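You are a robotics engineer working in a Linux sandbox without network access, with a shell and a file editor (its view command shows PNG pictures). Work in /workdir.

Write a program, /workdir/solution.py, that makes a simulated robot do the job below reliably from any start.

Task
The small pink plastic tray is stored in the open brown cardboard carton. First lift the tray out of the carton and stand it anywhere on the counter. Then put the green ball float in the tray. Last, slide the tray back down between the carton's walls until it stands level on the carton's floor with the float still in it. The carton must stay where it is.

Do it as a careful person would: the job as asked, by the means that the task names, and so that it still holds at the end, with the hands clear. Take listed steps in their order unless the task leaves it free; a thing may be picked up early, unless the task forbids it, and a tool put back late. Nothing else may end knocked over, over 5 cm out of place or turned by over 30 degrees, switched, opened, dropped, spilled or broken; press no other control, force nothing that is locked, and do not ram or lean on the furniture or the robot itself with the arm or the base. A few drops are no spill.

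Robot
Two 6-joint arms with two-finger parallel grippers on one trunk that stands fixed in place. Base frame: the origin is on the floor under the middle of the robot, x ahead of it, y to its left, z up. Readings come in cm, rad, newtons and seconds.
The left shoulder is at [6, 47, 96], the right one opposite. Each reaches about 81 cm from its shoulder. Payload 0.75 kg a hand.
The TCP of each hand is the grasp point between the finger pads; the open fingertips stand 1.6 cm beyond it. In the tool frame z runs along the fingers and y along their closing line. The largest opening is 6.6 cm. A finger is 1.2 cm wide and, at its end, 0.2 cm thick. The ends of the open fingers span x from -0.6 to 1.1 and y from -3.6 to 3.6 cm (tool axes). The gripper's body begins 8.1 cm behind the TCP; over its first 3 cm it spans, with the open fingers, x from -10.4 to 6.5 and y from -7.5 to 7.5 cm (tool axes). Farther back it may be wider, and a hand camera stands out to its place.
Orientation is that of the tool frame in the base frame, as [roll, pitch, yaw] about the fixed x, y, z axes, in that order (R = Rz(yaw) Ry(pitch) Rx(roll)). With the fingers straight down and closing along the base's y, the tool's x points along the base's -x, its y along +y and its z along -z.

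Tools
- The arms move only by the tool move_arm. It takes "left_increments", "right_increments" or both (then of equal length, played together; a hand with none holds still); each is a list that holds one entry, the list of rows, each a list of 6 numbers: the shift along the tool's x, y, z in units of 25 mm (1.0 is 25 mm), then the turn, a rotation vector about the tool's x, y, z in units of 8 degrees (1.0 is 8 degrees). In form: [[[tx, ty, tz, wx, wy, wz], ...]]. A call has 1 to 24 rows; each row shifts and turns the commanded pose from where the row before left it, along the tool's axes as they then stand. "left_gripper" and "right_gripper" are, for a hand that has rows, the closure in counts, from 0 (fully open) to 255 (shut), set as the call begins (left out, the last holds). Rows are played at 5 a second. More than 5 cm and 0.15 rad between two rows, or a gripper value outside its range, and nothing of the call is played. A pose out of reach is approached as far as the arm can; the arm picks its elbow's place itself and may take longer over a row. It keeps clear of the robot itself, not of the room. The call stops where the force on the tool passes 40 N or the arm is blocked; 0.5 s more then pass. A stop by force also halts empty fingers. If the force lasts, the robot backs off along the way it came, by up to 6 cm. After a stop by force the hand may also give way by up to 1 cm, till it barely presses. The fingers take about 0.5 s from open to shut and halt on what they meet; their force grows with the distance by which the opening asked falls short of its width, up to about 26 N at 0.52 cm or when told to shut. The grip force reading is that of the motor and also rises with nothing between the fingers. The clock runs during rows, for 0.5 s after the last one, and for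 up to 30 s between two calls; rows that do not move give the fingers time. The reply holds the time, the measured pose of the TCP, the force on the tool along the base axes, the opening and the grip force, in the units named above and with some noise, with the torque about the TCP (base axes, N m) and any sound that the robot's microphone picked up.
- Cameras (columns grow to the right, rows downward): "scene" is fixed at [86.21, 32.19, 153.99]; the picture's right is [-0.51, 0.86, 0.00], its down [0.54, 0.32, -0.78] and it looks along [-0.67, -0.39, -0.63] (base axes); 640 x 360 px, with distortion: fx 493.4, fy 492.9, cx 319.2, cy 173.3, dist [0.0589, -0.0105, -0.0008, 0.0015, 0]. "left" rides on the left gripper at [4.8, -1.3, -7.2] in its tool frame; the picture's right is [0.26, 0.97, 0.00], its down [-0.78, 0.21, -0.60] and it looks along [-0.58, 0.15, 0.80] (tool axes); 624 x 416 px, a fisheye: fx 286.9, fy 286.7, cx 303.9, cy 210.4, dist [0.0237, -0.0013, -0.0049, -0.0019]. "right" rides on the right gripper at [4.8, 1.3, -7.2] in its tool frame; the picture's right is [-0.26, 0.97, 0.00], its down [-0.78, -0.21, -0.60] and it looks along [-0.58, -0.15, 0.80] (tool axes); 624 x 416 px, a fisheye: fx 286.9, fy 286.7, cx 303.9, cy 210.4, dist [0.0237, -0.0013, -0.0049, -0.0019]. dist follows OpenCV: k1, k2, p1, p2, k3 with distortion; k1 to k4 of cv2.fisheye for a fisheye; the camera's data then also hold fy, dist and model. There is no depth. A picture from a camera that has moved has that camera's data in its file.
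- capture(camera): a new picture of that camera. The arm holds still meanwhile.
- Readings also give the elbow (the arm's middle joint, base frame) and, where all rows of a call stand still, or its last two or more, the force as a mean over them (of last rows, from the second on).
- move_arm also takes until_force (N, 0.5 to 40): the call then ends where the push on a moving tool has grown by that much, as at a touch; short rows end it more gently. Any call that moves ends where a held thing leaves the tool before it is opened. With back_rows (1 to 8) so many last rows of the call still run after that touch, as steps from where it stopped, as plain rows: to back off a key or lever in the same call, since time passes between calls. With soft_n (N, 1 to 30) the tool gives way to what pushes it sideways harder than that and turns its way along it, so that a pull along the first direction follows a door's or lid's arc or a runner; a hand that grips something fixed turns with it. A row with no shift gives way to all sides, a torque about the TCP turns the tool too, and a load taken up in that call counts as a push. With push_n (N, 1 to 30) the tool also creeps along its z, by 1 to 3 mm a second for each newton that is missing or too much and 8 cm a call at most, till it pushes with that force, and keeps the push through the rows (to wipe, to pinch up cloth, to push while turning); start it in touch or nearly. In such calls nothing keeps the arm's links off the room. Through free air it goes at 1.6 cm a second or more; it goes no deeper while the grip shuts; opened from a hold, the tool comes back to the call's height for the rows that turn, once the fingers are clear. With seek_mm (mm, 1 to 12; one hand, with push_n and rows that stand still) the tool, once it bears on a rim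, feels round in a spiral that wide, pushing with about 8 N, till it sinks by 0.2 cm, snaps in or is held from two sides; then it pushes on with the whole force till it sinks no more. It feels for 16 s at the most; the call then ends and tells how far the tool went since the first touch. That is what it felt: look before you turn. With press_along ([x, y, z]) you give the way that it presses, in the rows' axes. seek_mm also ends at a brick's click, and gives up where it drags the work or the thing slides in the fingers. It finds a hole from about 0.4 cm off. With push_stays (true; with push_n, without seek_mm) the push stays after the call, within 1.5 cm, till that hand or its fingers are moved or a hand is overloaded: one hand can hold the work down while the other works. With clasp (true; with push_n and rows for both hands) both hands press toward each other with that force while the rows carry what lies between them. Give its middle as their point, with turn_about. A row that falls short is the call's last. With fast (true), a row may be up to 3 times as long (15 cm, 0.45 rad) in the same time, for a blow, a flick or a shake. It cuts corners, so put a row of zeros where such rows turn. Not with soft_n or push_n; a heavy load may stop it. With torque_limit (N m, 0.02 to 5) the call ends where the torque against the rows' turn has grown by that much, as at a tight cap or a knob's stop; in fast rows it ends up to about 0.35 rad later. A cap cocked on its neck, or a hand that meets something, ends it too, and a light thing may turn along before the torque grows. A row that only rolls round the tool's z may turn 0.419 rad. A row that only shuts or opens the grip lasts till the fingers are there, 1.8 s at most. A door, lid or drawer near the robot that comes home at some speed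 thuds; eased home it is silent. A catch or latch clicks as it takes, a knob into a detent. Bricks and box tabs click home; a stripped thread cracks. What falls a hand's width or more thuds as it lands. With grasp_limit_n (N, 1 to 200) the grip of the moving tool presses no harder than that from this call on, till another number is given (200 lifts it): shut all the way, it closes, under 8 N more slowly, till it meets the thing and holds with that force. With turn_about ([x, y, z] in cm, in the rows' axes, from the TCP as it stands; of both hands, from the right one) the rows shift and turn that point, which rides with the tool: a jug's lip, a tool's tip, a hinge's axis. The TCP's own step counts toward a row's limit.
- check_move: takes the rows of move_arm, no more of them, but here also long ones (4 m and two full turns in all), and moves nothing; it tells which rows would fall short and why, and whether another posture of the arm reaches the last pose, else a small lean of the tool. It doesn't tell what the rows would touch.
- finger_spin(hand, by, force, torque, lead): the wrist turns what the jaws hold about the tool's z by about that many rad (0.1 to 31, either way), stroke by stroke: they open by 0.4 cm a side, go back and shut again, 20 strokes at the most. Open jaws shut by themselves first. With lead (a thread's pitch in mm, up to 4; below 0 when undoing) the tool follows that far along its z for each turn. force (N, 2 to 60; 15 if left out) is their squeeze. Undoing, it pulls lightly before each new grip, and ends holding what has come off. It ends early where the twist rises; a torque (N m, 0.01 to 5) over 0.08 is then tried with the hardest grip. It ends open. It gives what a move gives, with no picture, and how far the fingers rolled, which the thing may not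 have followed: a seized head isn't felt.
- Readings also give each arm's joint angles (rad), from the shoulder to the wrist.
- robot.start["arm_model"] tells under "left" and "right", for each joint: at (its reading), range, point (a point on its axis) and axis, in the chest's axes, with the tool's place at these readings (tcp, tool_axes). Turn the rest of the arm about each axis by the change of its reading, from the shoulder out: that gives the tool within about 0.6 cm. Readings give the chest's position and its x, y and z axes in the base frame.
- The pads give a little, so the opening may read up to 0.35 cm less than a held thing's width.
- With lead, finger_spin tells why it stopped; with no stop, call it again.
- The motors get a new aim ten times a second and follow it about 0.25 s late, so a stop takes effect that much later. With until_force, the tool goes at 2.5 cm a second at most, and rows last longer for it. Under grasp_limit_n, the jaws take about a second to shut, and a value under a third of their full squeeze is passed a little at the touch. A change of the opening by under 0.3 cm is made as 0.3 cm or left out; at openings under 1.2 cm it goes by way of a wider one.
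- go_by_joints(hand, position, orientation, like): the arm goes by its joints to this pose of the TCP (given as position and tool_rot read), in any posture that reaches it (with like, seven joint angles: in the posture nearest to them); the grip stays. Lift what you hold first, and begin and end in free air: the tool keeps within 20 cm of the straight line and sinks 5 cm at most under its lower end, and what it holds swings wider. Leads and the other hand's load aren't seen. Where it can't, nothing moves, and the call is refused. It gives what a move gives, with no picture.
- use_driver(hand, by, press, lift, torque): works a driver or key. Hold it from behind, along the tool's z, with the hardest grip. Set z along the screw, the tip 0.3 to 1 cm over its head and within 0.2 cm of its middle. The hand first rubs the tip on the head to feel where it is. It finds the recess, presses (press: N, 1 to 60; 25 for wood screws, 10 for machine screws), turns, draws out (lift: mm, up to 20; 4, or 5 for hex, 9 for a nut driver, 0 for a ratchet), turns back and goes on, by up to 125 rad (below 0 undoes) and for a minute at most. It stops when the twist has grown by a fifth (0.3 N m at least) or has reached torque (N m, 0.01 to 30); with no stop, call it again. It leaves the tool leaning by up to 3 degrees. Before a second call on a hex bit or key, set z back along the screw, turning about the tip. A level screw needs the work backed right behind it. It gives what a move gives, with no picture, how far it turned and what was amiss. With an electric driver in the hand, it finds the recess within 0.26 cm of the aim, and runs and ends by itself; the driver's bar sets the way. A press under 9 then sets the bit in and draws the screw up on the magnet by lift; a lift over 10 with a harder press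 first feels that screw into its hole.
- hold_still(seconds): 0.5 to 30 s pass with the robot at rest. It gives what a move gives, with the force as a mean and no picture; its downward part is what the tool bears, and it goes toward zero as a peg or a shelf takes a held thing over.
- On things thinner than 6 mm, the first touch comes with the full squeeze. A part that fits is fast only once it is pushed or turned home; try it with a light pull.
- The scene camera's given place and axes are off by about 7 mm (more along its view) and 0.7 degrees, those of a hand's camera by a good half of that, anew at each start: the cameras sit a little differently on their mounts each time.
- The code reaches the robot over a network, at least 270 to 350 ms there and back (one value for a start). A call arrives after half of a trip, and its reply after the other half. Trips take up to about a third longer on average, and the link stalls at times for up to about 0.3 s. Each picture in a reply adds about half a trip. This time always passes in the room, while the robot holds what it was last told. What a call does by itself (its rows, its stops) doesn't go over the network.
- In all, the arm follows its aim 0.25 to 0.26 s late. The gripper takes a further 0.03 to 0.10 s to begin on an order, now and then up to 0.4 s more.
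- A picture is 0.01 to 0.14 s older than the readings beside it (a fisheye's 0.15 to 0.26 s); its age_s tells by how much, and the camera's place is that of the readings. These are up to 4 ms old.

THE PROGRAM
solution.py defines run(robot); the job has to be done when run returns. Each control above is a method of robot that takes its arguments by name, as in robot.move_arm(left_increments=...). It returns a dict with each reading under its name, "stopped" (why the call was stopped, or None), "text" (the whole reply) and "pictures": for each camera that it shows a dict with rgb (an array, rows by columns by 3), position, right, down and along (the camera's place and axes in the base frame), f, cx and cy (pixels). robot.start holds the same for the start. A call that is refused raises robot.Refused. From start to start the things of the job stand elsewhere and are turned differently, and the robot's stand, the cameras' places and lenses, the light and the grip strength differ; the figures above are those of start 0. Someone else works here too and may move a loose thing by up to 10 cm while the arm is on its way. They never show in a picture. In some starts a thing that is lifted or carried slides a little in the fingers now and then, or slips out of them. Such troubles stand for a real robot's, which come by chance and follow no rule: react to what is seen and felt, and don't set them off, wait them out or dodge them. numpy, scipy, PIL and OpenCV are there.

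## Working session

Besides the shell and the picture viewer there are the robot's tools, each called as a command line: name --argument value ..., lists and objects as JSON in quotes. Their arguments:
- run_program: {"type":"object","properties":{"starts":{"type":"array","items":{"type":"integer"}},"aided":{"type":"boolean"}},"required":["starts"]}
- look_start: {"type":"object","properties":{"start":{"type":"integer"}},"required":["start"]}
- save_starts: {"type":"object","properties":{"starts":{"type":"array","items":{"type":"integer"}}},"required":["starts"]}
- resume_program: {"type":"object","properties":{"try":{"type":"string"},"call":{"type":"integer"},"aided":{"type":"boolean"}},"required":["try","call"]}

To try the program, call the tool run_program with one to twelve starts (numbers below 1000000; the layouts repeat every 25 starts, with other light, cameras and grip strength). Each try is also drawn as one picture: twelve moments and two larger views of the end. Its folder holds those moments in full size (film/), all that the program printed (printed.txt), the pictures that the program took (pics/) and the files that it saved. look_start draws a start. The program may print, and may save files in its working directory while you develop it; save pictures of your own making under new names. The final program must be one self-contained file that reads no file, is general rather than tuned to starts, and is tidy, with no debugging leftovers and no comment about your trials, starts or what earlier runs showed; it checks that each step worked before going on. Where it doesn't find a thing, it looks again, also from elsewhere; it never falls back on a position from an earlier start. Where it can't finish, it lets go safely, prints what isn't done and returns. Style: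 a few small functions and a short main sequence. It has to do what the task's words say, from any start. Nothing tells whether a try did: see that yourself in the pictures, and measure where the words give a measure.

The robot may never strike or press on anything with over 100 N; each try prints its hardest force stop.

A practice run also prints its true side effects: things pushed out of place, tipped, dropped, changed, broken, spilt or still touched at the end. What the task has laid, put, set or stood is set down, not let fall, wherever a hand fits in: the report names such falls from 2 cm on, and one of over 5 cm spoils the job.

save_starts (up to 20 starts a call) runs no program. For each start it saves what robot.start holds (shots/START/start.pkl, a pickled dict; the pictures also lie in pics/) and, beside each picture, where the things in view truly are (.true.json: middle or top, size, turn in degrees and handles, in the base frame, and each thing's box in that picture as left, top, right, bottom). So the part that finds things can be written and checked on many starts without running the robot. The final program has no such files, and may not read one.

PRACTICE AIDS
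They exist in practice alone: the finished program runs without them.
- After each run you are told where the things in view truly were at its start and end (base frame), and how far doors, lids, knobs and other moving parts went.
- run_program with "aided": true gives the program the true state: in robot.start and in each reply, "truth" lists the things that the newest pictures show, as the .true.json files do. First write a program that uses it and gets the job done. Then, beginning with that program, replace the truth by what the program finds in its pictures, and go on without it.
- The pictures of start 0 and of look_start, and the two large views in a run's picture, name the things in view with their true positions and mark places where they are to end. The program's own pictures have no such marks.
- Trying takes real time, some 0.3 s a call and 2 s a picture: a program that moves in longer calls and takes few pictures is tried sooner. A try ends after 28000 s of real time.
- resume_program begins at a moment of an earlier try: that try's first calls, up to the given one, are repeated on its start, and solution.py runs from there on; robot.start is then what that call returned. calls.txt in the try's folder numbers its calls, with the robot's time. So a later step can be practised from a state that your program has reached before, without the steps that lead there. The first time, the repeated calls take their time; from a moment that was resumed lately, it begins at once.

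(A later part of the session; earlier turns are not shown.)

View /tmp/a.png

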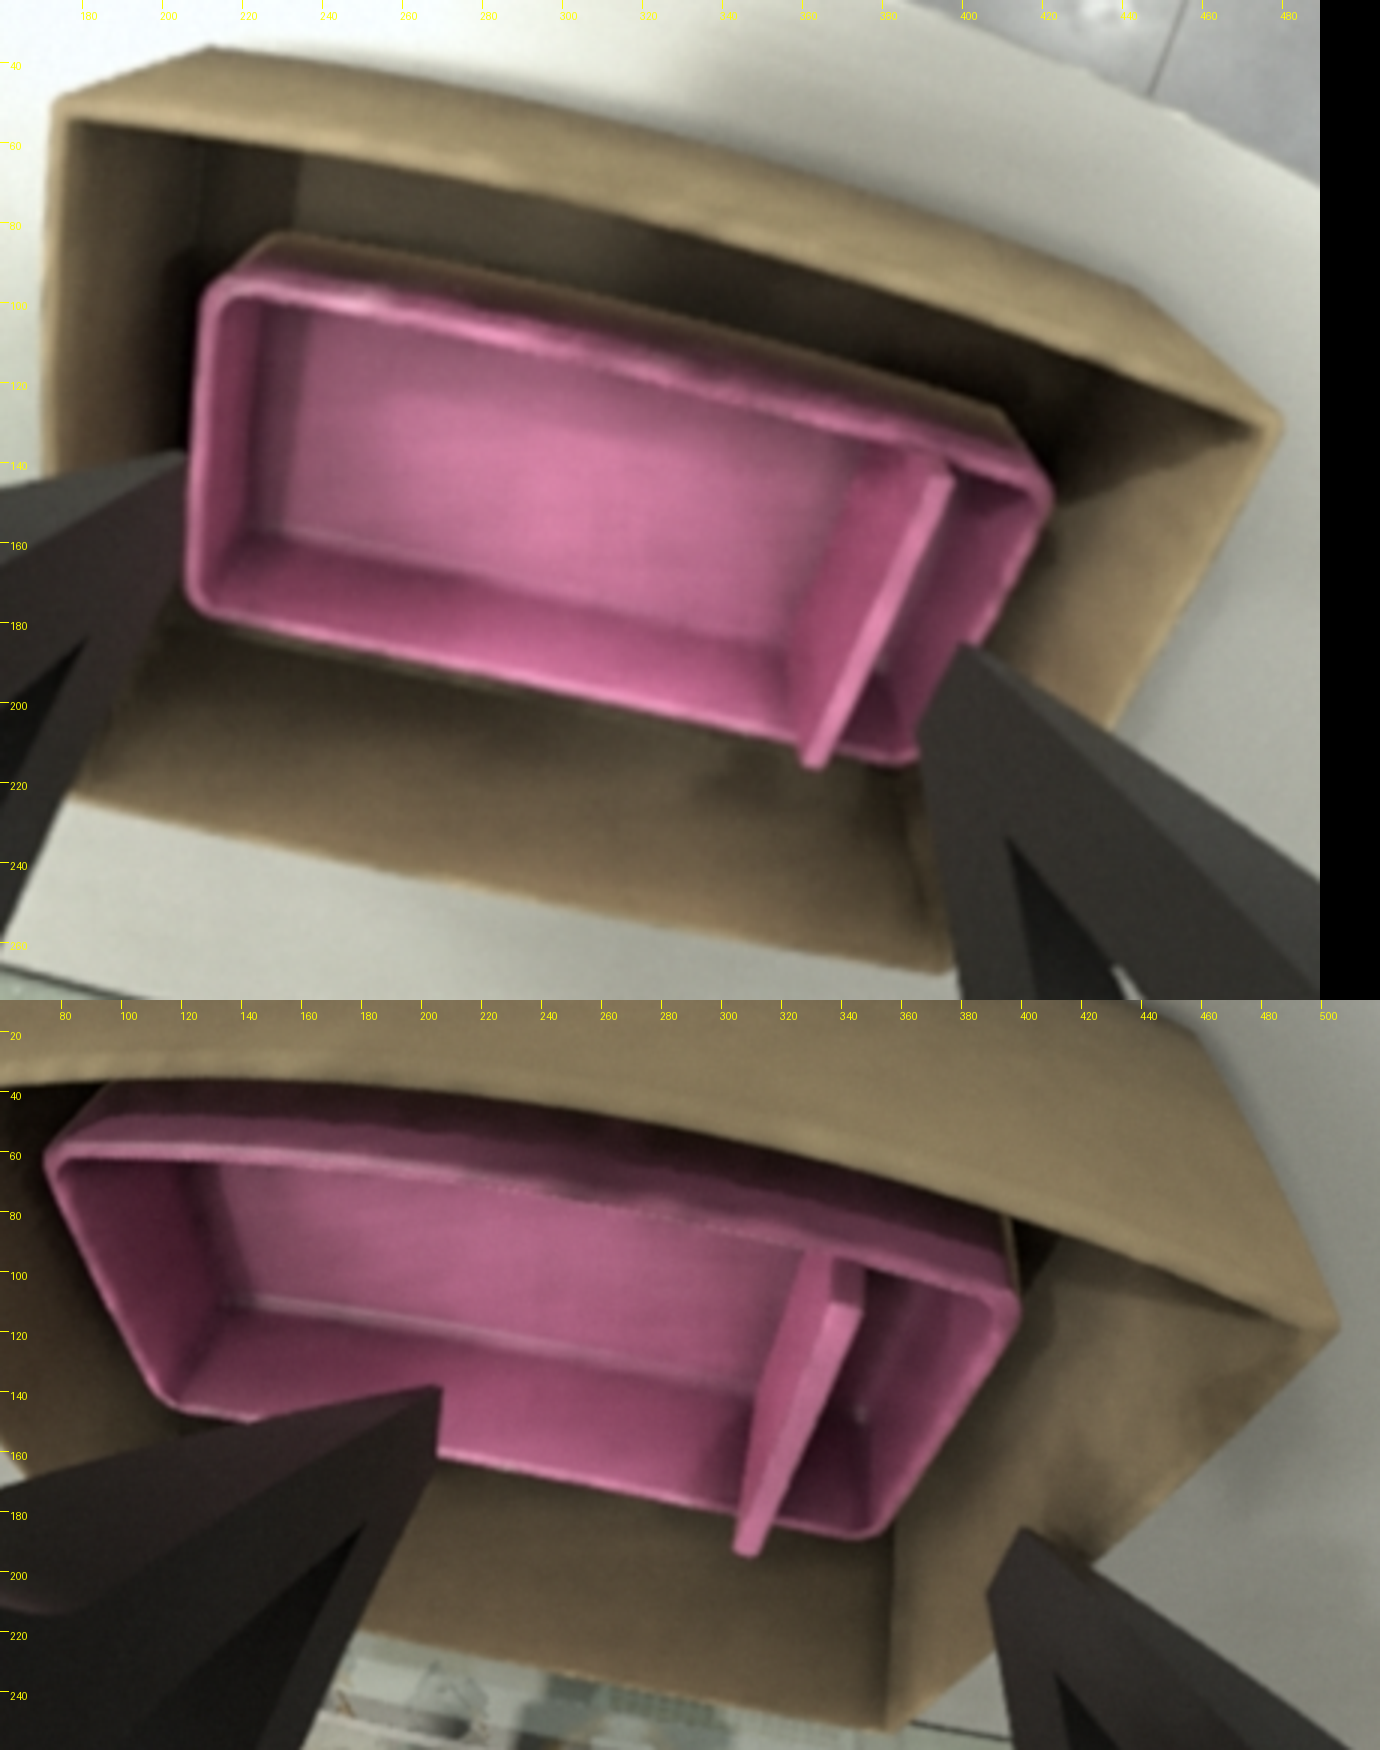

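```bash
cd /workdir; cat > dev/layouts.py <<'E'
import json
def layouts():
    out=[]
    for i in range(25):
        T={}
        for c in ('scene','left','right'):
            for t in json.load(open(f'/workdir/shots/{i}/pics/000_{c}.true.json'))['things']: T.setdefault(t['name'],t)
        E=T['glass counter']['top'][0]-44 if 'glass counter' in T else {7:32.5,4:32.5}[i]
        out.append((E,T['pink desk tray']['centre'][:2],T['ball float']['centre'][:2]))
    return out
E
cat > dev/search.py <<'E'
import numpy as np,sys
from layouts import layouts
from scipy.spatial.transform import Rotation as Rot
def orient(az,tilt): return (Rot.from_euler('z',az,degrees=True)*Rot.from_euler('y',180-tilt,degrees=True)).as_matrix()
SL,SR=np.array([6,47,96.]),np.array([6,-47,96.])
H=np.array([[6.5,y,-8.1] for y in(-3,0,3)]+[[4.8,0,-7]]+[[x,y,-8.1] for x in(-3.5,3.5) for y in(-7.5,-4,0,4,7.5)]+[[x*w,y*t,z] for z,w,t in((1.6,.8,1),(-1,1.2,1.7),(-4,2,2.8)) for x in(-1,1) for y in (-1,1)])
def boxd(P,c,h): 
    d=np.abs(P-c)-h; return np.linalg.norm(np.maximum(d,0),axis=-1)+np.minimum(d.max(-1),0)
def reach(S,p,R): return 60.58-np.linalg.norm(p-20*R[:,2]-S,axis=-1)
RR={(a,t):orient(a,t) for a in range(-100,101,10) for t in range(0,51,5)}
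for ballfirst in (0,1):
  print('ball first',ballfirst)
  for i,(E,c,b) in enumerate(layouts()):
    c=np.array(c);b=np.array(b); best=(-99,)
    X,Y=np.meshgrid(np.arange(E+3,E+23,1.),np.arange(c[1]-25,c[1]+25,1.)); P=np.stack([X.ravel(),Y.ravel()],1)
    C3=np.r_[c,94.75];h3=np.array([5.75,8,2.75])
    for yaw in range(-100,61,10):
        u=np.array([np.cos(np.radians(yaw)),np.sin(np.radians(yaw))]);v=np.array([-u[1],u[0]])
        F=P[:,None]+np.array([a*u+bb*v for a in(-3,0,3) for bb in np.linspace(-6.5,6.5,9)])
        ok=(F[...,0].min(1)>E+1.5)&(F[...,0].max(1)<E+26)&(boxd(F,c,h3[:2]).min(1)>2)
        if not ballfirst: ok&=np.linalg.norm(F-b,axis=-1).min(1)>2.1+2
        Q=P[ok]
        if not len(Q): continue
        g=np.c_[Q+4.5*v,np.full(len(Q),95.5)]; t=np.c_[Q-2.5*v,np.full(len(Q),94.8)]
        ml=np.full(len(Q),-99.);tl=np.zeros(len(Q))
        for th in range(0,41,5):
            R=RR[yaw,th]
            m=np.minimum(reach(SL,g+[0,0,6.7],R),reach(SL,np.r_[c+[0,4.5],102.2],RR[0,th]))
            m[boxd(g[:,None]+H@R.T,C3,h3).min(1)<1]=-99
            tl[m>ml]=th; ml=np.maximum(m,ml)
        mr=np.full(len(Q),-99.);tr=np.zeros((len(Q),2))
        for a in range(0,101,10):
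          if abs((a-yaw+90)%180-90)>45: continue
          for th in range(0,51,5):
            R=RR[a,th]; m=reach(SR,t+[0,0,3.5],R); m[boxd(t[:,None]+H@R.T,C3,h3).min(1)<1]=-99
            tr[m>mr]=(a,th); mr=np.maximum(m,mr)
        s=np.minimum(ml,mr);k=s.argmax()
        if s[k]>best[0]: best=(round(s[k],1),Q[k],yaw,tl[k],tr[k],round(ml[k],1),round(mr[k],1))
    print(i,E,c,b,*best)
E
cd dev; time python3 search.py
```

```text
ball first 0
0 37.5 [45.9 12. ] [51.5 -6.8] 4.2 [43.5 -5. ] -10 40.0 [30. 50.] 4.2 18.0
1 27.5 [45.9  7. ] [ 48.5 -10.7] 11.0 [33.5  3. ] 10 40.0 [50. 50.] 11.0 17.7
2 32.5 [49.9 12. ] [56.2 -5.9] 12.0 [38.5  6. ] 10 40.0 [50. 50.] 12.0 13.0
3 32.5 [50.3  2. ] [ 52.1 -13.5] 5.0 [38.5  5. ] -10 40.0 [30. 50.] 5.0 12.2
4 32.5 [40.1 12. ] [48.5 -6.7] 6.3 [38.5 -5. ] -10 40.0 [30. 50.] 6.3 20.6
5 37.5 [42.9 12. ] [48.4 -4. ] 1.8 [55.5  7. ] 10 30.0 [50. 50.] 1.8 2.1
6 37.5 [45.9 12. ] [48.1 -4.5] -0.1 [57.5  5. ] 0 30.0 [40. 50.] -0.1 2.4
7 32.5 [42.1 12. ] [45.1 -3.1] 5.2 [37.5 -5. ] 0 40.0 [40. 50.] 5.2 21.9
8 37.5 [44.1 12. ] [53.  -3.1] 4.2 [43.5 -5. ] -10 40.0 [30. 50.] 4.2 18.0
9 32.5 [37. 17.] [45.   1.4] 9.4 [37.5  0. ] 0 40.0 [40. 50.] 9.4 17.9
10 27.5 [38.9  7. ] [ 44.9 -10.6] 4.4 [ 35.5 -11. ] -30 40.0 [10. 50.] 4.4 23.5
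11 37.5 [44.5  7. ] [ 49.1 -10.1] -0.0 [56.5  4. ] 0 30.0 [40. 40.] -0.0 0.7
12 37.5 [46.9  7. ] [55.2 -9.3] 0.1 [ 43.5 -10. ] -10 40.0 [30. 50.] 0.1 21.6
13 32.5 [44. 12.] [49.9 -3.6] 6.3 [38.5 -5. ] -10 40.0 [30. 50.] 6.3 20.6
14 32.5 [36.2 12. ] [43.5 -3.9] 6.2 [48.5  7. ] 10 30.0 [50. 50.] 6.2 6.6
15 32.5 [37.2 12. ] [44.5 -6.6] 5.7 [48.5  5. ] 0 30.0 [40. 50.] 5.7 8.2
16 32.5 [36.5 17. ] [44.9  1.7] 9.4 [37.5  0. ] 0 40.0 [40. 50.] 9.4 17.9
17 37.5 [48. 12.] [50.2 -3.3] 3.3 [42.5 -5. ] 0 40.0 [40. 50.] 3.3 19.1
18 32.5 [49.5 12. ] [52.4 -3.4] 12.3 [37.5  4. ] 0 40.0 [40. 50.] 12.3 14.6
19 37.5 [46.4 12. ] [53.8 -3.6] 4.2 [43.5 -5. ] -10 40.0 [30. 50.] 4.2 18.0
20 37.5 [41.1 12. ] [47.7 -4.9] 3.1 [53.5  7. ] 10 30.0 [50. 50.] 3.1 3.4
21 27.5 [45.9 12. ] [52.5 -5.1] 14.5 [33.5  3. ] -10 40.0 [30. 50.] 14.5 15.7
22 37.5 [44.9  7. ] [ 48.6 -10.7] -0.7 [56.5  3. ] 0 30.0 [40. 35.] -0.7 -0.2
23 32.5 [38.3  7. ] [ 43.2 -11.4] 3.8 [50.5  4. ] 0 30.0 [40. 40.] 3.8 4.6
24 37.5 [48.8 12. ] [50.7 -3.8] 3.3 [42.5 -5. ] 0 40.0 [40. 50.] 3.3 19.1
ball first 1
0 37.5 [45.9 12. ] [51.5 -6.8] 4.2 [43.5 -5. ] -10 40.0 [30. 50.] 4.2 18.0
1 27.5 [45.9  7. ] [ 48.5 -10.7] 11.0 [33.5  3. ] 10 40.0 [50. 50.] 11.0 17.7
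2 32.5 [49.9 12. ] [56.2 -5.9] 12.0 [38.5  6. ] 10 40.0 [50. 50.] 12.0 13.0
3 32.5 [50.3  2. ] [ 52.1 -13.5] 5.0 [38.5  5. ] -10 40.0 [30. 50.] 5.0 12.2
4 32.5 [40.1 12. ] [48.5 -6.7] 6.3 [38.5 -5. ] -10 40.0 [30. 50.] 6.3 20.6
5 37.5 [42.9 12. ] [48.4 -4. ] 4.2 [43.5 -5. ] -10 40.0 [30. 50.] 4.2 18.0
6 37.5 [45.9 12. ] [48.1 -4.5] 4.2 [43.5 -5. ] -10 40.0 [30. 50.] 4.2 18.0
7 32.5 [42.1 12. ] [45.1 -3.1] 6.3 [38.5 -5. ] -10 40.0 [30. 50.] 6.3 20.6
8 37.5 [44.1 12. ] [53.  -3.1] 4.2 [43.5 -5. ] -10 40.0 [30. 50.] 4.2 18.0
9 32.5 [37. 17.] [45.   1.4] 10.4 [38.5  0. ] -10 40.0 [30. 50.] 10.4 16.5
10 27.5 [38.9  7. ] [ 44.9 -10.6] 4.4 [ 35.5 -11. ] -30 40.0 [10. 50.] 4.4 23.5
11 37.5 [44.5  7. ] [ 49.1 -10.1] 0.1 [ 43.5 -10. ] -10 40.0 [30. 50.] 0.1 21.6
12 37.5 [46.9  7. ] [55.2 -9.3] 0.1 [ 43.5 -10. ] -10 40.0 [30. 50.] 0.1 21.6
13 32.5 [44. 12.] [49.9 -3.6] 6.4 [40.5 -6. ] -30 40.0 [10. 50.] 6.4 17.4
14 32.5 [36.2 12. ] [43.5 -3.9] 6.5 [48.5  2. ] -50 40.0 [90. 50.] 6.5 6.7
15 32.5 [37.2 12. ] [44.5 -6.6] 6.3 [38.5 -5. ] -10 40.0 [30. 50.] 6.3 20.6
16 32.5 [36.5 17. ] [44.9  1.7] 9.6 [38.5 -1. ] -10 40.0 [30. 50.] 9.6 17.3
17 37.5 [48. 12.] [50.2 -3.3] 4.2 [43.5 -5. ] -10 40.0 [30. 50.] 4.2 18.0
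18 32.5 [49.5 12. ] [52.4 -3.4] 12.3 [37.5  4. ] 0 40.0 [40. 50.] 12.3 14.6
19 37.5 [46.4 12. ] [53.8 -3.6] 4.2 [43.5 -5. ] -10 40.0 [30. 50.] 4.2 18.0
20 37.5 [41.1 12. ] [47.7 -4.9] 3.4 [43.5 -6. ] -10 40.0 [30. 50.] 3.4 18.8
21 27.5 [45.9 12. ] [52.5 -5.1] 14.5 [33.5  3. ] -10 40.0 [30. 50.] 14.5 15.7
22 37.5 [44.9  7. ] [ 48.6 -10.7] 0.1 [ 43.5 -10. ] -10 40.0 [30. 50.] 0.1 21.6
23 32.5 [38.3  7. ] [ 43.2 -11.4] 3.8 [50.5  4. ] 0 30.0 [40. 40.] 3.8 4.6
24 37.5 [48.8 12. ] [50.7 -3.8] 4.2 [43.5 -5. ] -10 40.0 [30. 50.] 4.2 18.0
real	0m35.954s
user	0m34.685s
sys	0m1.347s
```

View /workdir/runs/003_start0/film.png

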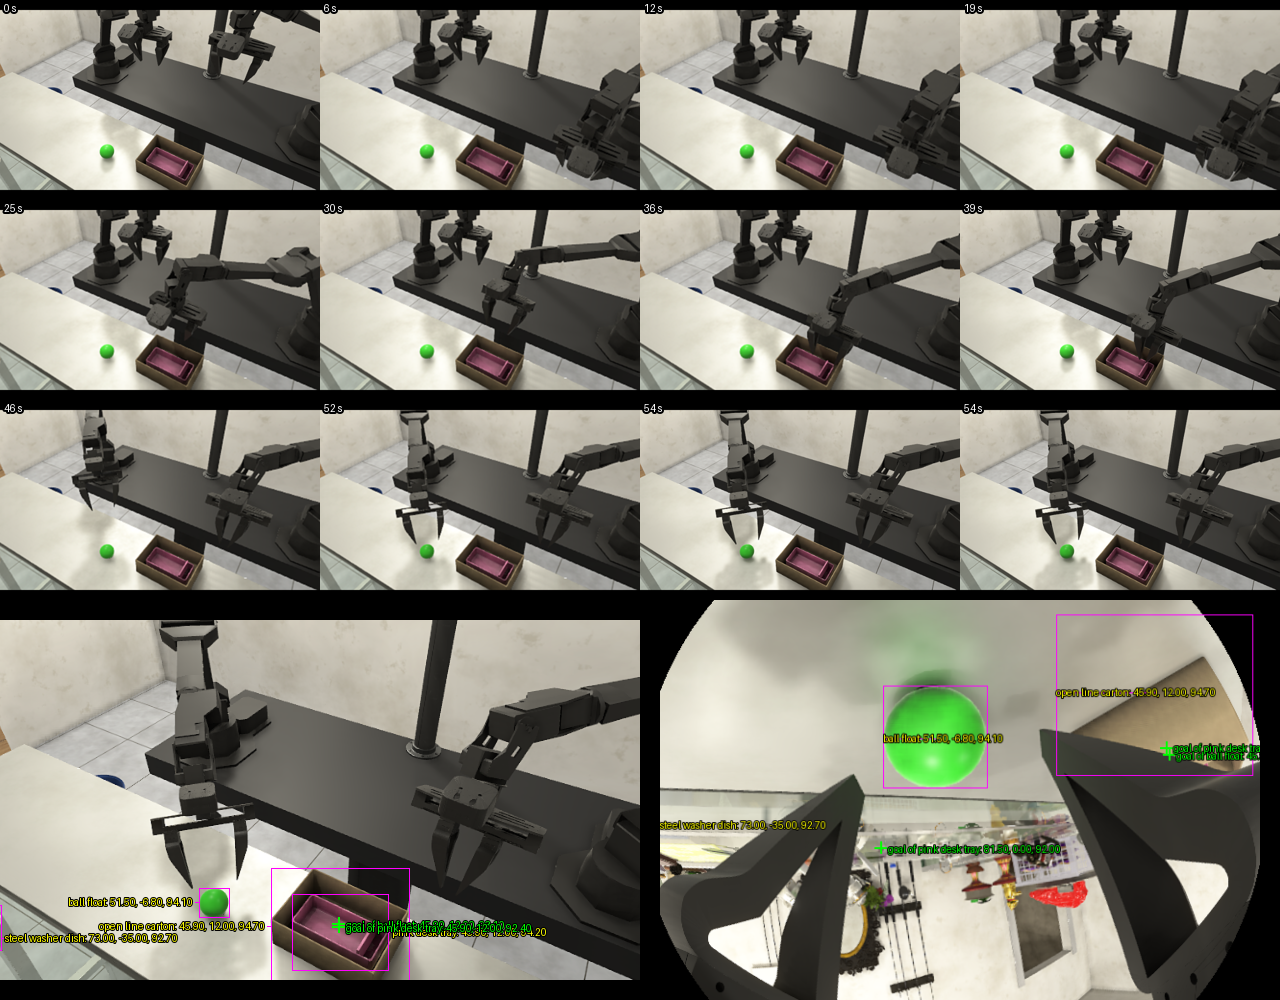

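```bash
cd /workdir; cat > dev/util.py <<'E'
import pickle, numpy as np, cv2
from PIL import Image, ImageDraw
def crop(rgb,x0,y0,x1,y1,k,gamma=1,pts=()):
    rgb=(255*(rgb/255.)**gamma).astype(np.uint8)
    im=Image.fromarray(rgb).crop((x0,y0,x1,y1)).resize((int((x1-x0)*k),int((y1-y0)*k)),Image.BICUBIC)
    d=ImageDraw.Draw(im)
    for x in range((x0//20+1)*20,x1,20): d.line([((x-x0+.5)*k,0),((x-x0+.5)*k,8)],fill='red'); d.text(((x-x0)*k,10),str(x),fill='red')
    for y in range((y0//20+1)*20,y1,20): d.line([(0,(y-y0+.5)*k),(8,(y-y0+.5)*k)],fill='red'); d.text((10,(y-y0)*k),str(y),fill='red')
    for P,col in pts:
        for u,v in P:
            x,y=(u-x0+.5)*k,(v-y0+.5)*k; d.rectangle([x-.6,y-.6,x+.6,y+.6],fill=col)
    return im
def montage(ims,cols,path='/tmp/a.png'):
    w=max(i.width for i in ims);h=max(i.height for i in ims)
    M=Image.new('RGB',(w*cols,h*((len(ims)+cols-1)//cols)))
    for j,i in enumerate(ims): M.paste(i,(j%cols*w,j//cols*h))
    M.save(path)
E
cd dev; python3 - <<'E'
from util import *
L=pickle.load(open('/workdir/runs/003_start0/log.pkl','rb'))
montage([crop(L[i]['pic']['rgb'],0,110,624,416,2.3,0.55) for i in (1,3)]+[crop(L[6]['pic']['rgb'],0,110,624,416,2.3,0.55)],1)
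E
```

```text
(no output)
```

View /tmp/a.png

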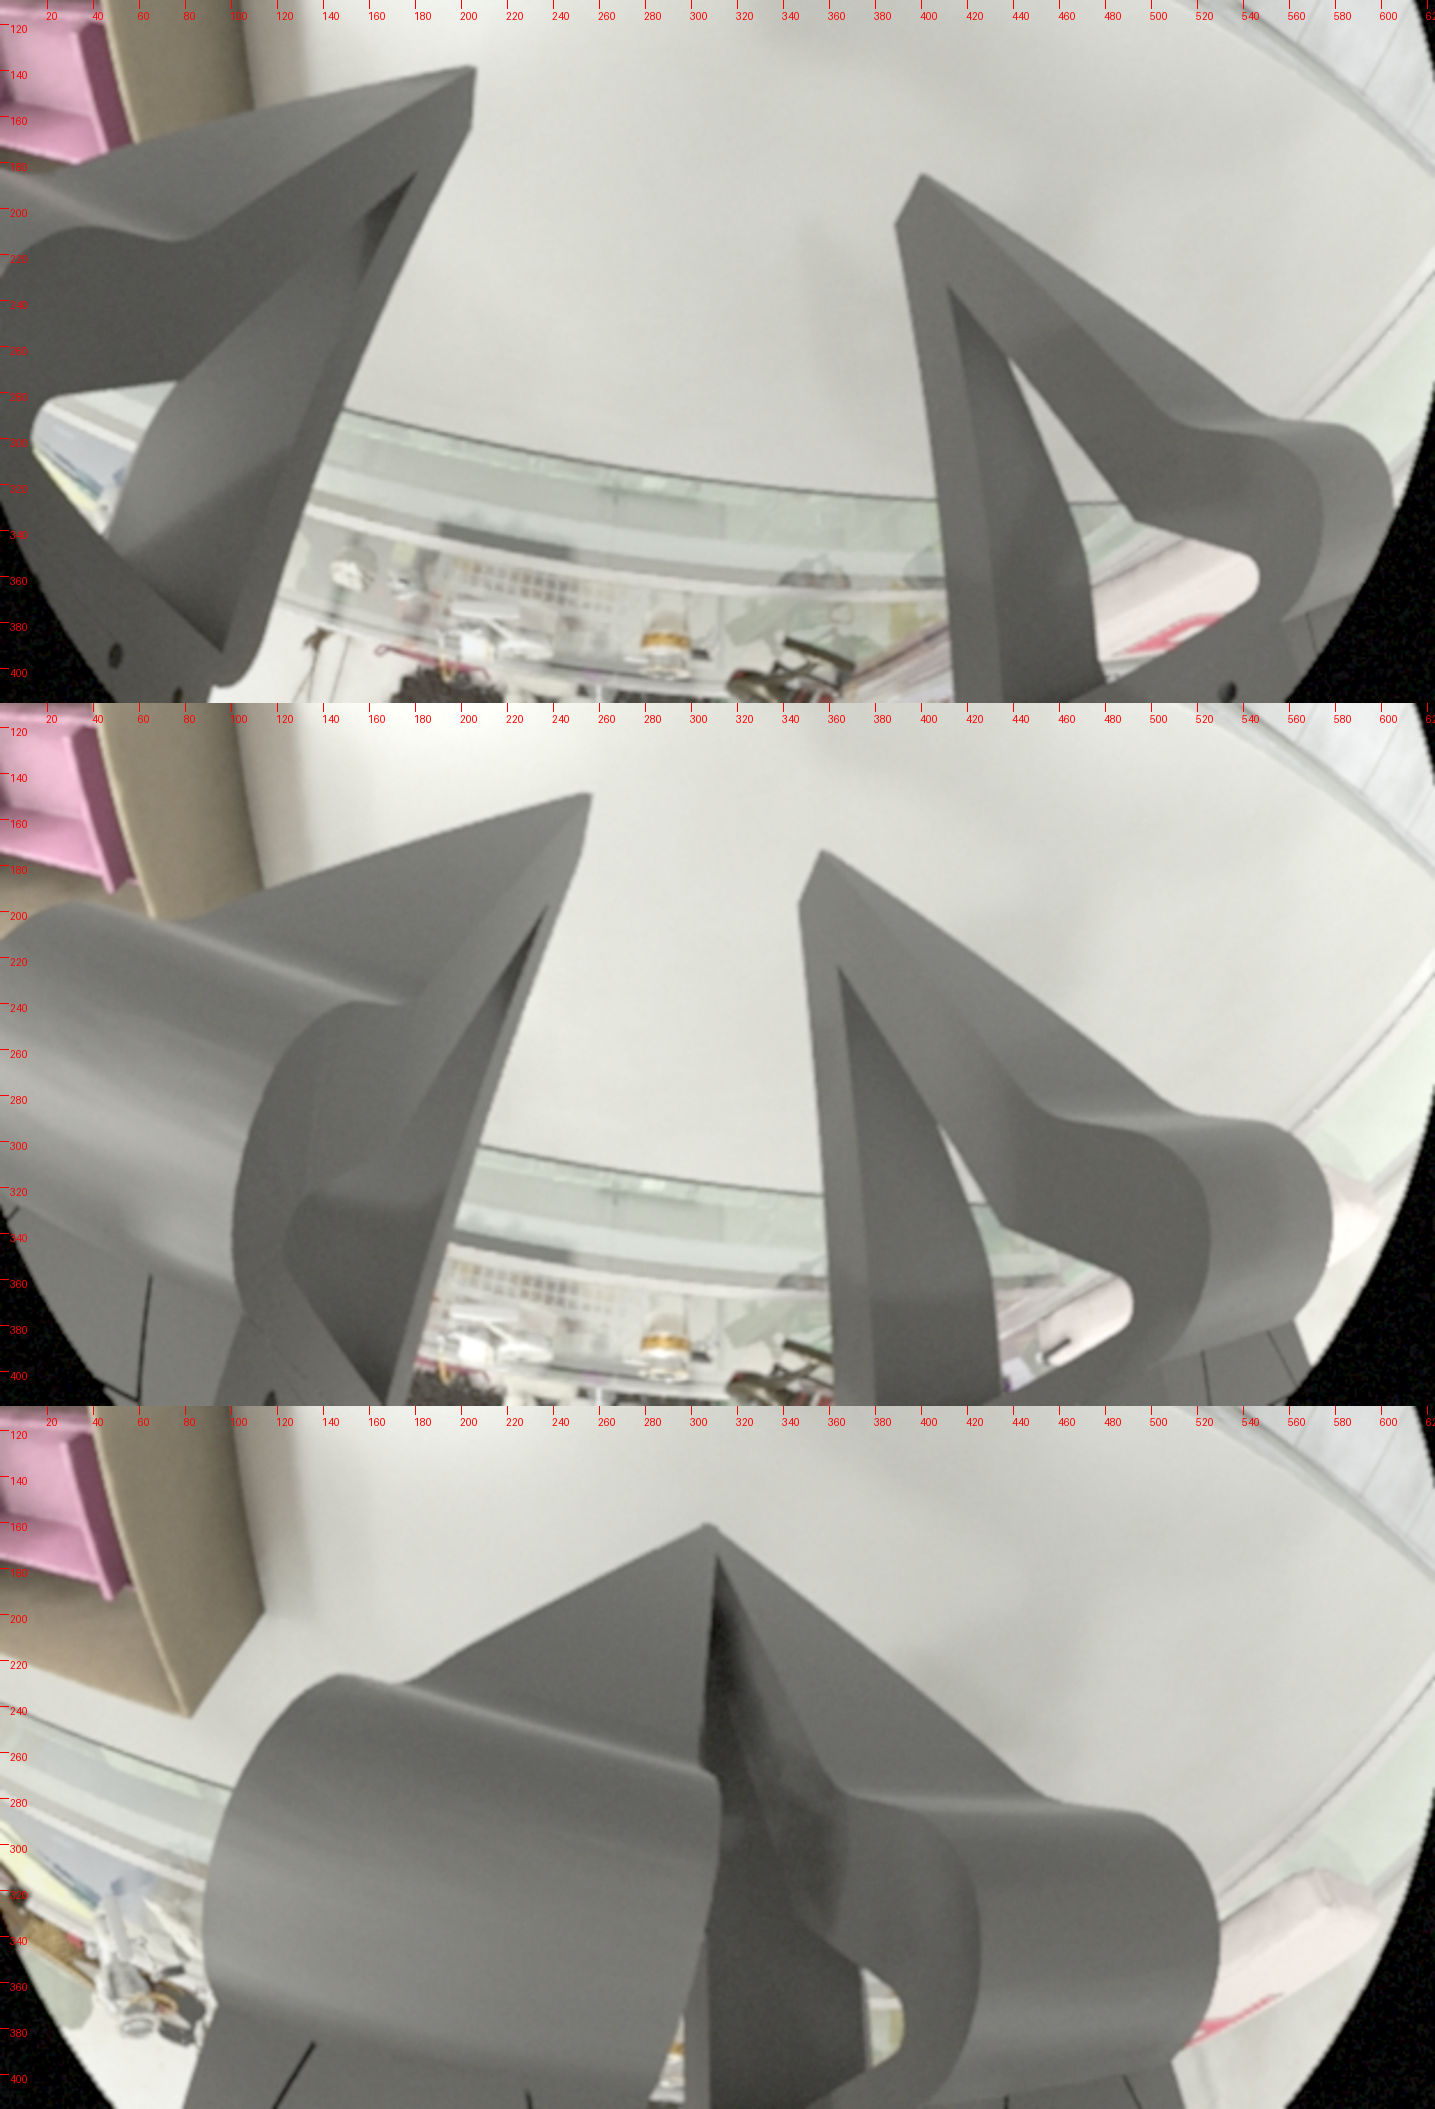

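```bash
cd /workdir/dev; cat > geo.py <<'E'
import numpy as np
from scipy.spatial.transform import Rotation as Rot
def distort(pic,xy):
    k=pic['dist']; r2=(xy**2).sum(-1,keepdims=True); x,y=xy[...,:1],xy[...,1:]
    return xy*(1+r2*(k[0]+r2*(k[1]+r2*k[4])))+np.concatenate([2*k[2]*x*y+k[3]*(r2+2*x*x),k[2]*(r2+2*y*y)+2*k[3]*x*y],-1)
def project(pic,P):
    if pic['model']=='fisheye':
        r=np.linalg.norm(P[...,:2],axis=-1,keepdims=True)+1e-9; t=np.arctan2(r,P[...,2:])
        xy=P[...,:2]/r*t*np.polyval([*pic['dist'][::-1],1],t*t)
    else: xy=distort(pic,P[...,:2]/P[...,2:])
    return xy*[pic['f'],pic['fy']]+[pic['cx'],pic['cy']]
def rays(pic,uv):
    xy=(np.asarray(uv,float)-[pic['cx'],pic['cy']])/[pic['f'],pic['fy']]
    if pic['model']=='fisheye':
        r=np.linalg.norm(xy,axis=-1,keepdims=True)+1e-9; t=r
        for _ in range(6): t=r/np.polyval([*pic['dist'][::-1],1],t*t)
        return np.concatenate([xy/r*np.sin(t),np.cos(t)],-1)
    u=xy
    for _ in range(6): u=u+xy-distort(pic,u)
    d=np.concatenate([u,np.ones_like(u[...,:1])],-1); return d/np.linalg.norm(d,axis=-1,keepdims=True)
def frame(p,R):
    T=np.eye(4);T[:3,:3]=R;T[:3,3]=p;return T
def camT(pic): return frame(pic['position'],Rot.from_matrix(np.c_[pic['right'],pic['down'],pic['along']]).as_matrix())
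def toolT(s,h): return frame(s[h+'_position'],Rot.from_euler('xyz',s[h+'_tool_rot']).as_matrix())
inv=np.linalg.inv
def tf(T,P): return np.asarray(P)@T[:3,:3].T+T[:3,3]
E
python3 - <<'E'
from util import *; from geo import *
np.set_printoptions(precision=3,suppress=True)
for i in (0,1,2):
  s=pickle.load(open(f'../shots/{i}/start.pkl','rb'))
  for h in ('left','right'): print(h,(inv(toolT(s,h))@camT(s['pictures'][h]))[:3].ravel(),s['pictures'][h]['f'],s['pictures'][h]['cx'],s['pictures'][h]['cy'])
s=pickle.load(open(f'../shots/0/start.pkl','rb')); pic=s['pictures']['left']; M=inv(toolT(s,'left'))@camT(pic)
F={'tipnear':[(-1,6.59,206,138.5),(1,6.59,400,185),(-1,3.29,256.5,149),(1,3.29,356,173.5),(1,0,307,161)],
'tipfar':[(-1,6.59,204,165),(1,6.59,388.5,206),(-1,3.29,252,174),(1,3.29,346.5,197)],
'outknee':[(1,6.59,547,289),(-1,3.29,80,204),(1,3.29,512,286),(-1,0,175,231),(1,0,452,279)],
'inknee':[(-1,6.59,80,213),(1,6.59,515,294),(-1,3.29,175,240),(1,3.29,455,288),(1,0,365,277),(-1,0,303,265)],
'bulgeout':[(1,6.59,582,294),(1,3.29,548,291),(1,0,490,285),(-1,0,147,226),(-1,3.29,32,197)]}
from scipy.optimize import least_squares
for n,o in F.items():
    o=np.array(o)
    def f(x):
        P=np.c_[np.full(len(o),x[0]),o[:,0]*(x[1]+o[:,1]/2)+x[3],np.full(len(o),x[2])]
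        return (project(pic,tf(inv(M),P))-o[:,2:]).ravel()
    r=least_squares(f,[1,0,0,0]); print(n,r.x,r.fun.round(1))
E
```

```text
left [ 0.255 -0.776 -0.576  4.827  0.967  0.206  0.151 -1.203  0.001 -0.596
  0.803 -7.305] 286.9 303.9 210.4
right [-0.256 -0.776 -0.577  4.881  0.967 -0.205 -0.153  1.188  0.    -0.597
  0.802 -7.35 ] 286.9 303.9 210.4
left [ 0.255 -0.776 -0.576  4.904  0.967  0.205  0.152 -1.262  0.    -0.596
  0.803 -7.295] 286.9 303.9 210.4
right [-0.257 -0.776 -0.576  4.795  0.966 -0.207 -0.153  1.275 -0.    -0.596
  0.803 -7.327] 286.9 303.9 210.4
left [ 0.257 -0.775 -0.577  4.796  0.966  0.206  0.153 -1.211  0.    -0.597
  0.802 -7.323] 286.9 303.9 210.4
right [-0.256 -0.775 -0.578  4.888  0.967 -0.206 -0.153  1.261  0.    -0.598
  0.802 -7.328] 286.9 303.9 210.4
tipnear [ 0.91  -0.01   0.807 -0.058] [-0.3  0.4  0.1 -0.3  0.1  0.4 -0.1 -0.5  0.2 -0.1]
tipfar [-0.108  0.019  0.937 -0.037] [ 0.1 -0.1  0.1  0.1 -0.3  0.9  0.1 -0.9]
outknee [ 2.007  2.251 -4.452 -0.071] [ 2.2  1.   0.3  1.2 -2.   0.2 -0.  -2.   0.3  0.3]
inknee [ 2.094  0.463 -4.728 -0.058] [-3.1  0.8 -0.1 -0.4  3.9  0.2 -0.1 -0.2  0.3 -1.  -1.9  0.3]
bulgeout [ 2.766  2.136 -5.272 -0.191] [ 1.9  0.5  0.2  1.1 -1.   1.5 -0.8 -0.2  2.  -1.8]
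```

```bash
cd /workdir/dev; cat > mount.py <<'E'
from util import *; from geo import *
from scipy.optimize import least_squares
from scipy.ndimage import map_coordinates, gaussian_filter1d
np.set_printoptions(precision=2,suppress=True,linewidth=200)
def steps(img,uv,n,reach):
    t=np.arange(-reach-2,reach+2.1,.5); P=uv[:,None]+t[:,None]*n[:,None]
    prof=map_coordinates(img,[P[...,1],P[...,0]],order=1,mode='nearest')
    g=-gaussian_filter1d(prof,2,axis=1,order=1,mode='nearest')*2
    k=g[:,4:-4].argmax(1)+4; i=np.arange(len(k)); a,b,c=g[i,k-1],g[i,k],g[i,k+1]
    return t[k]+.25*np.clip((c-a)/(2*b-a-c+1e-9),-1,1),b
G=np.array([2.0,2.25,-4.45, .91,.2,.81, .91,0,.81, -.11,0,.9, -1.3,0,-4.]).reshape(-1,3)
def samples(G,w):
    P=[];D=[]
    for s in(-1,1):
        V=(G+[0,w/2,0])*[1,s,1]
        for a,b,f in ((0,1,np.linspace(.15,.97,20)),(2,3,np.linspace(.15,.85,14)),(3,4,np.linspace(.04,.7,20))):
            P.append(V[a]+f[:,None]*(V[b]-V[a])); D.append(np.tile(-s*(V[b]-V[a]),(len(f),1)))
    return np.vstack(P),np.vstack(D)
def delta(x): return frame(x[:3],Rot.from_rotvec(x[3:]).as_matrix())
def fit(pic,M,w,G,x=None):
    P,D=samples(G,w); dark=-np.log(pic['rgb'].astype(float).mean(2)+40); x=np.zeros(6) if x is None else x
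    lin=-pic['rgb'].astype(float).mean(2)
    cam=lambda x: frame(M[:3,3]+x[:3],M[:3,:3]@Rot.from_rotvec(x[3:]).as_matrix())
    pr=lambda x,P: project(pic,tf(inv(cam(x)),P))
    for reach in (35,20,10,5,3):
        uv=pr(x,P); d=pr(x,P+.001*D)-uv; n=np.c_[d[:,1],-d[:,0]]/np.linalg.norm(d,axis=1,keepdims=True)
        o,st=steps(dark if reach>4 else lin,uv,n,reach); tgt=uv+o[:,None]*n
        def f(x):
            r=((pr(x,P)-tgt)*n).sum(1); s=reach/5
            return np.r_[np.sign(r)*s*np.sqrt(np.log1p((r/s)**2)),x[:3]/.4,x[3:]/.007]
        x=least_squares(f,x).x
    r=((pr(x,P)-tgt)*n).sum(1)
    return x,r,pr(x,P),tgt,n
if __name__=='__main__':
  s=pickle.load(open(f'../shots/0/start.pkl','rb')); pic=s['pictures']['left']; M=inv(toolT(s,'left'))@camT(pic)
  for sg,uv in((-1,(113,386)),(1,(414,412)),(-1,(150,286)),(1,(408,327))):
    d=M[:3,:3]@rays(pic,uv); t=(sg*3.295-.05-M[1,3])/d[1]; p=M[:3,3]+t*d; print(p)
    if uv[0]==150: G[4]=[p[0],0,p[2]]; G[4]=G[3]+(G[4]-G[3])*(-4-G[3,2])/(G[4,2]-G[3,2])
  print(G)
  for h in('left','right'):
    X=[];RR=[]
    for i in range(30):
        s=pickle.load(open(f'../shots/{i}/start.pkl','rb')); pic=s['pictures'][h]; M=inv(toolT(s,h))@camT(pic)
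        x,r,*_=fit(pic,M,6.59,G); X.append(np.r_[x[:3],np.degrees(x[3:]),np.median(abs(r)),(abs(r)<1).mean()]); RR.append(r)
    X=np.array(X); print(h); print(X[:8]); print(X.mean(0),X.std(0),X[:,-1].min()); print(np.median(RR,0)[::3].round(1))
E
python3 mount.py
```

```text
[-0.79 -3.34 -6.14]
[-1.5   3.25 -5.78]
[-0.71 -3.34 -3.7 ]
[-0.97  3.25 -3.52]
[[ 2.    2.25 -4.45]
 [ 0.91  0.2   0.81]
 [ 0.91  0.    0.81]
 [-0.11  0.    0.9 ]
 [-0.75  0.   -4.  ]]
left
[[ 0.02  0.11 -0.08  0.3  -0.36 -0.14  0.21  0.84]
 [-0.09  0.43 -0.66  0.24 -0.03  0.03  0.15  0.85]
 [-0.36  0.05 -0.76  0.17 -0.54  0.25  0.19  0.88]
 [ 0.11  0.24 -1.48  0.26 -0.38  0.08  0.18  0.9 ]
 [-0.17  0.18 -0.75  0.17 -0.42 -0.21  0.2   0.83]
 [ 0.2   0.09 -1.41  0.3  -0.46  0.07  0.34  0.76]
 [-0.67  0.27 -0.58 -0.05  0.08 -0.08  0.22  0.87]
 [ 0.37  0.11 -0.76  0.43 -0.44 -0.43  0.32  0.85]]
[ 0.06  0.1  -0.83  0.32 -0.34 -0.09  0.3   0.82] [0.35 0.28 0.43 0.17 0.17 0.21 0.31 0.09] 0.4074074074074074
[ 0.1  0.1  0.1  0.1  0.   0.1  0.  -0.5 -0.3 -0.2 -0.2 -0.1 -0.   0.   0.1  0.2  0.3  0.4 -0.4 -0.3 -0.2 -0.1 -0.   0.   0.2 -0.1  0.1  0.2  0.4  0.4 -0.  -0.6 -1.1 -1.8 -2.5 -3.2]
right
[[-0.24  0.1  -0.08  0.47  0.46 -0.05  0.28  0.81]
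 [-0.01  0.02 -0.42  0.34  0.47  0.01  0.25  0.83]
 [ 0.12 -0.23 -1.13  0.28  0.51 -0.1   0.23  0.91]
 [ 0.42 -0.14 -0.58  0.3   0.43 -0.05  0.22  0.86]
 [ 0.65 -0.29 -0.82  0.46  0.38  0.34  0.2   0.93]
 [ 0.52  0.06 -1.13  0.56  0.47  0.03  0.32  0.84]
 [ 0.47 -0.37 -1.39  0.18  0.37 -0.12  0.17  0.92]
 [-0.44 -0.1   0.07  0.4   0.22  0.28  0.12  0.87]]
[ 0.09 -0.09 -0.67  0.41  0.43  0.14  0.24  0.86] [0.32 0.17 0.35 0.2  0.12 0.2  0.05 0.04] 0.75
[-0.3 -0.2 -0.2 -0.1 -0.   0.   0.1 -0.1  0.   0.2  0.3  0.5  0.1 -0.5 -1.1 -1.8 -2.6 -3.3  0.1  0.   0.   0.1  0.2  0.1  0.2 -0.4 -0.3 -0.3 -0.2 -0.2  0.   0.1  0.2  0.3  0.5  0.6]
```

```bash
cd /workdir/dev; cat > mount2.py <<'E'
from mount import *
G=np.array([2.0,2.25,-4.45, .91,.2,.81, .91,0,.81, -.11,0,.9, -1.1,.3,-4.]).reshape(-1,3)+[-.07,0,.75]
D=[]
for h in('left','right'):
    for i in range(30):
        s=pickle.load(open(f'../shots/{i}/start.pkl','rb')); pic=s['pictures'][h]; M=inv(toolT(s,h))@camT(pic); D.append((pic,M,6.59))
L=pickle.load(open('/workdir/runs/003_start0/log.pkl','rb'))
extra=[(L[k]['pic'],D[0][1],L[k]['state']['left_grip_width']) for k in (1,2,3,4)]
free=[0,1,3,4,5,6,8,9,11,12,13]
for it in range(4):
    F=[fit(*d,G) for d in D]; FE=[fit(*d,G,F[0][0]) for d in extra]
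    def res(v):
        g=G.ravel().copy(); g[free]=v[:11]; g=g.reshape(-1,3); g[1,[0,2]]=g[2,[0,2]]; X=v[11:].reshape(-1,6); out=[]
        for (pic,M,w),f,x in list(zip(D,F,X))+[(e,f,X[0]) for e,f in zip(extra,FE)]:
            cam=frame(M[:3,3]+x[:3],M[:3,:3]@Rot.from_rotvec(x[3:]).as_matrix())
            out.append(((project(pic,tf(inv(cam),samples(g,w)[0]))-f[3])*f[4]).sum(1)*(abs(f[1])<2)/.3)
        return np.r_[np.concatenate(out),(X/[.35,.35,.35,.006,.006,.006]).ravel(),v[:11]-G.ravel()[free]]
    v=np.r_[G.ravel()[free],np.concatenate([f[0] for f in F])]
    r=least_squares(res,v,loss='soft_l1',max_nfev=4); g=G.ravel().copy(); g[free]=r.x[:11]; G=g.reshape(-1,3); G[1,[0,2]]=G[2,[0,2]]
    X=np.array([f[0] for f in F]); X[:,3:]*=57.3
    print(G.ravel(),X.mean(0),X.std(0),np.mean([np.median(abs(f[1])) for f in F]),min((abs(f[1])<1).mean() for f in F),flush=True)
print([f[0][:3] for f in FE],F[0][0]); print(np.sort([(abs(f[1])<1).mean() for f in F])[:10])
E
time python3 mount2.py
```

```text
[ 1.93  2.25 -3.7   0.84  0.2   1.56  0.84  0.    1.56 -0.18  0.    1.65 -1.17  0.3  -3.25] [-0.01  0.01 -0.02  0.35 -0.01 -0.01] [0.33 0.25 0.42 0.22 0.22 0.32] 0.2706913226680463 0.4074074074074074
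[ 1.93  2.25 -3.7   0.84  0.2   1.56  0.84  0.    1.56 -0.18  0.    1.65 -1.17  0.3  -3.25] [-0.01  0.01 -0.02  0.35 -0.01 -0.01] [0.33 0.25 0.42 0.22 0.22 0.32] 0.2706913226680463 0.4074074074074074
[ 1.93  2.25 -3.7   0.84  0.2   1.56  0.84  0.    1.56 -0.18  0.    1.65 -1.17  0.3  -3.25] [-0.01  0.01 -0.02  0.35 -0.01 -0.01] [0.33 0.25 0.42 0.22 0.22 0.32] 0.2706913226680463 0.4074074074074074
[ 1.93  2.25 -3.7   0.84  0.2   1.56  0.84  0.    1.56 -0.18  0.    1.65 -1.17  0.3  -3.25] [-0.01  0.01 -0.02  0.35 -0.01 -0.01] [0.33 0.25 0.42 0.22 0.22 0.32] 0.2706913226680463 0.4074074074074074
[array([-0.07,  0.01,  0.66]), array([-0.08,  0.  ,  0.65]), array([-0.09,  0.1 ,  0.64]), array([-0.11,  0.11,  0.65])] [-0.07  0.01  0.67  0.01  0.   -0.  ]
[0.41 0.54 0.64 0.65 0.68 0.7  0.72 0.73 0.73 0.73]
real	0m35.968s
user	0m37.296s
sys	0m0.504s
```

```bash
cd /workdir/dev; cat >> geo.py <<'E'
def gn(res,v,nrob,it=4):
    for _ in range(it):
        r=res(v); J=np.array([(res(v+1e-5*e)-r)/1e-5 for e in np.eye(len(v))]).T
        w=np.ones(len(r)); w[:nrob]=1/(1+(r[:nrob]/2)**2)
        H=J.T@(J*w[:,None]); v=v-np.linalg.solve(H,J.T@(w*r))
    return v,H
E
sed -i 's/r=least_squares(res,v,loss=.soft_l1.,max_nfev=4); g=G.ravel().copy(); g\[free\]=r.x\[:11\]/v,H=gn(res,v,64*108,2); g=G.ravel().copy(); g[free]=v[:11]/; s/for it in range(4)/for it in range(3)/' mount2.py; time python3 mount2.py
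```

```text
[ 1.87  2.43 -3.7   0.78  0.22  1.57  0.78  0.    1.57 -0.21  0.    1.57 -1.62  0.39 -3.25] [-0.01  0.01 -0.02  0.35 -0.01 -0.01] [0.33 0.25 0.42 0.22 0.22 0.32] 0.2706913226680463 0.4074074074074074
[ 1.86  2.46 -3.7   0.78  0.24  1.58  0.78  0.    1.58 -0.19  0.    1.59 -1.92  0.48 -3.25] [ 0.01  0.01 -0.01 -0.    0.02  0.01] [0.34 0.22 0.39 0.19 0.11 0.26] 0.16991998013960416 0.6574074074074074
[ 1.86  2.46 -3.7   0.77  0.25  1.57  0.77  0.    1.57 -0.2   0.    1.58 -1.93  0.48 -3.25] [ 0.01  0.01  0.02 -0.01  0.03  0.02] [0.34 0.22 0.39 0.18 0.15 0.22] 0.09011119785578245 0.7407407407407407
[array([-0.06, -0.01,  0.7 ]), array([-0.06, -0.  ,  0.69]), array([-0.06,  0.01,  0.69]), array([-0.07,  0.02,  0.7 ])] [-0.05 -0.    0.7  -0.    0.   -0.  ]
[0.74 0.75 0.88 0.88 0.92 0.94 0.94 0.95 0.95 0.95]
real	0m36.907s
user	0m37.509s
sys	0m0.272s
```

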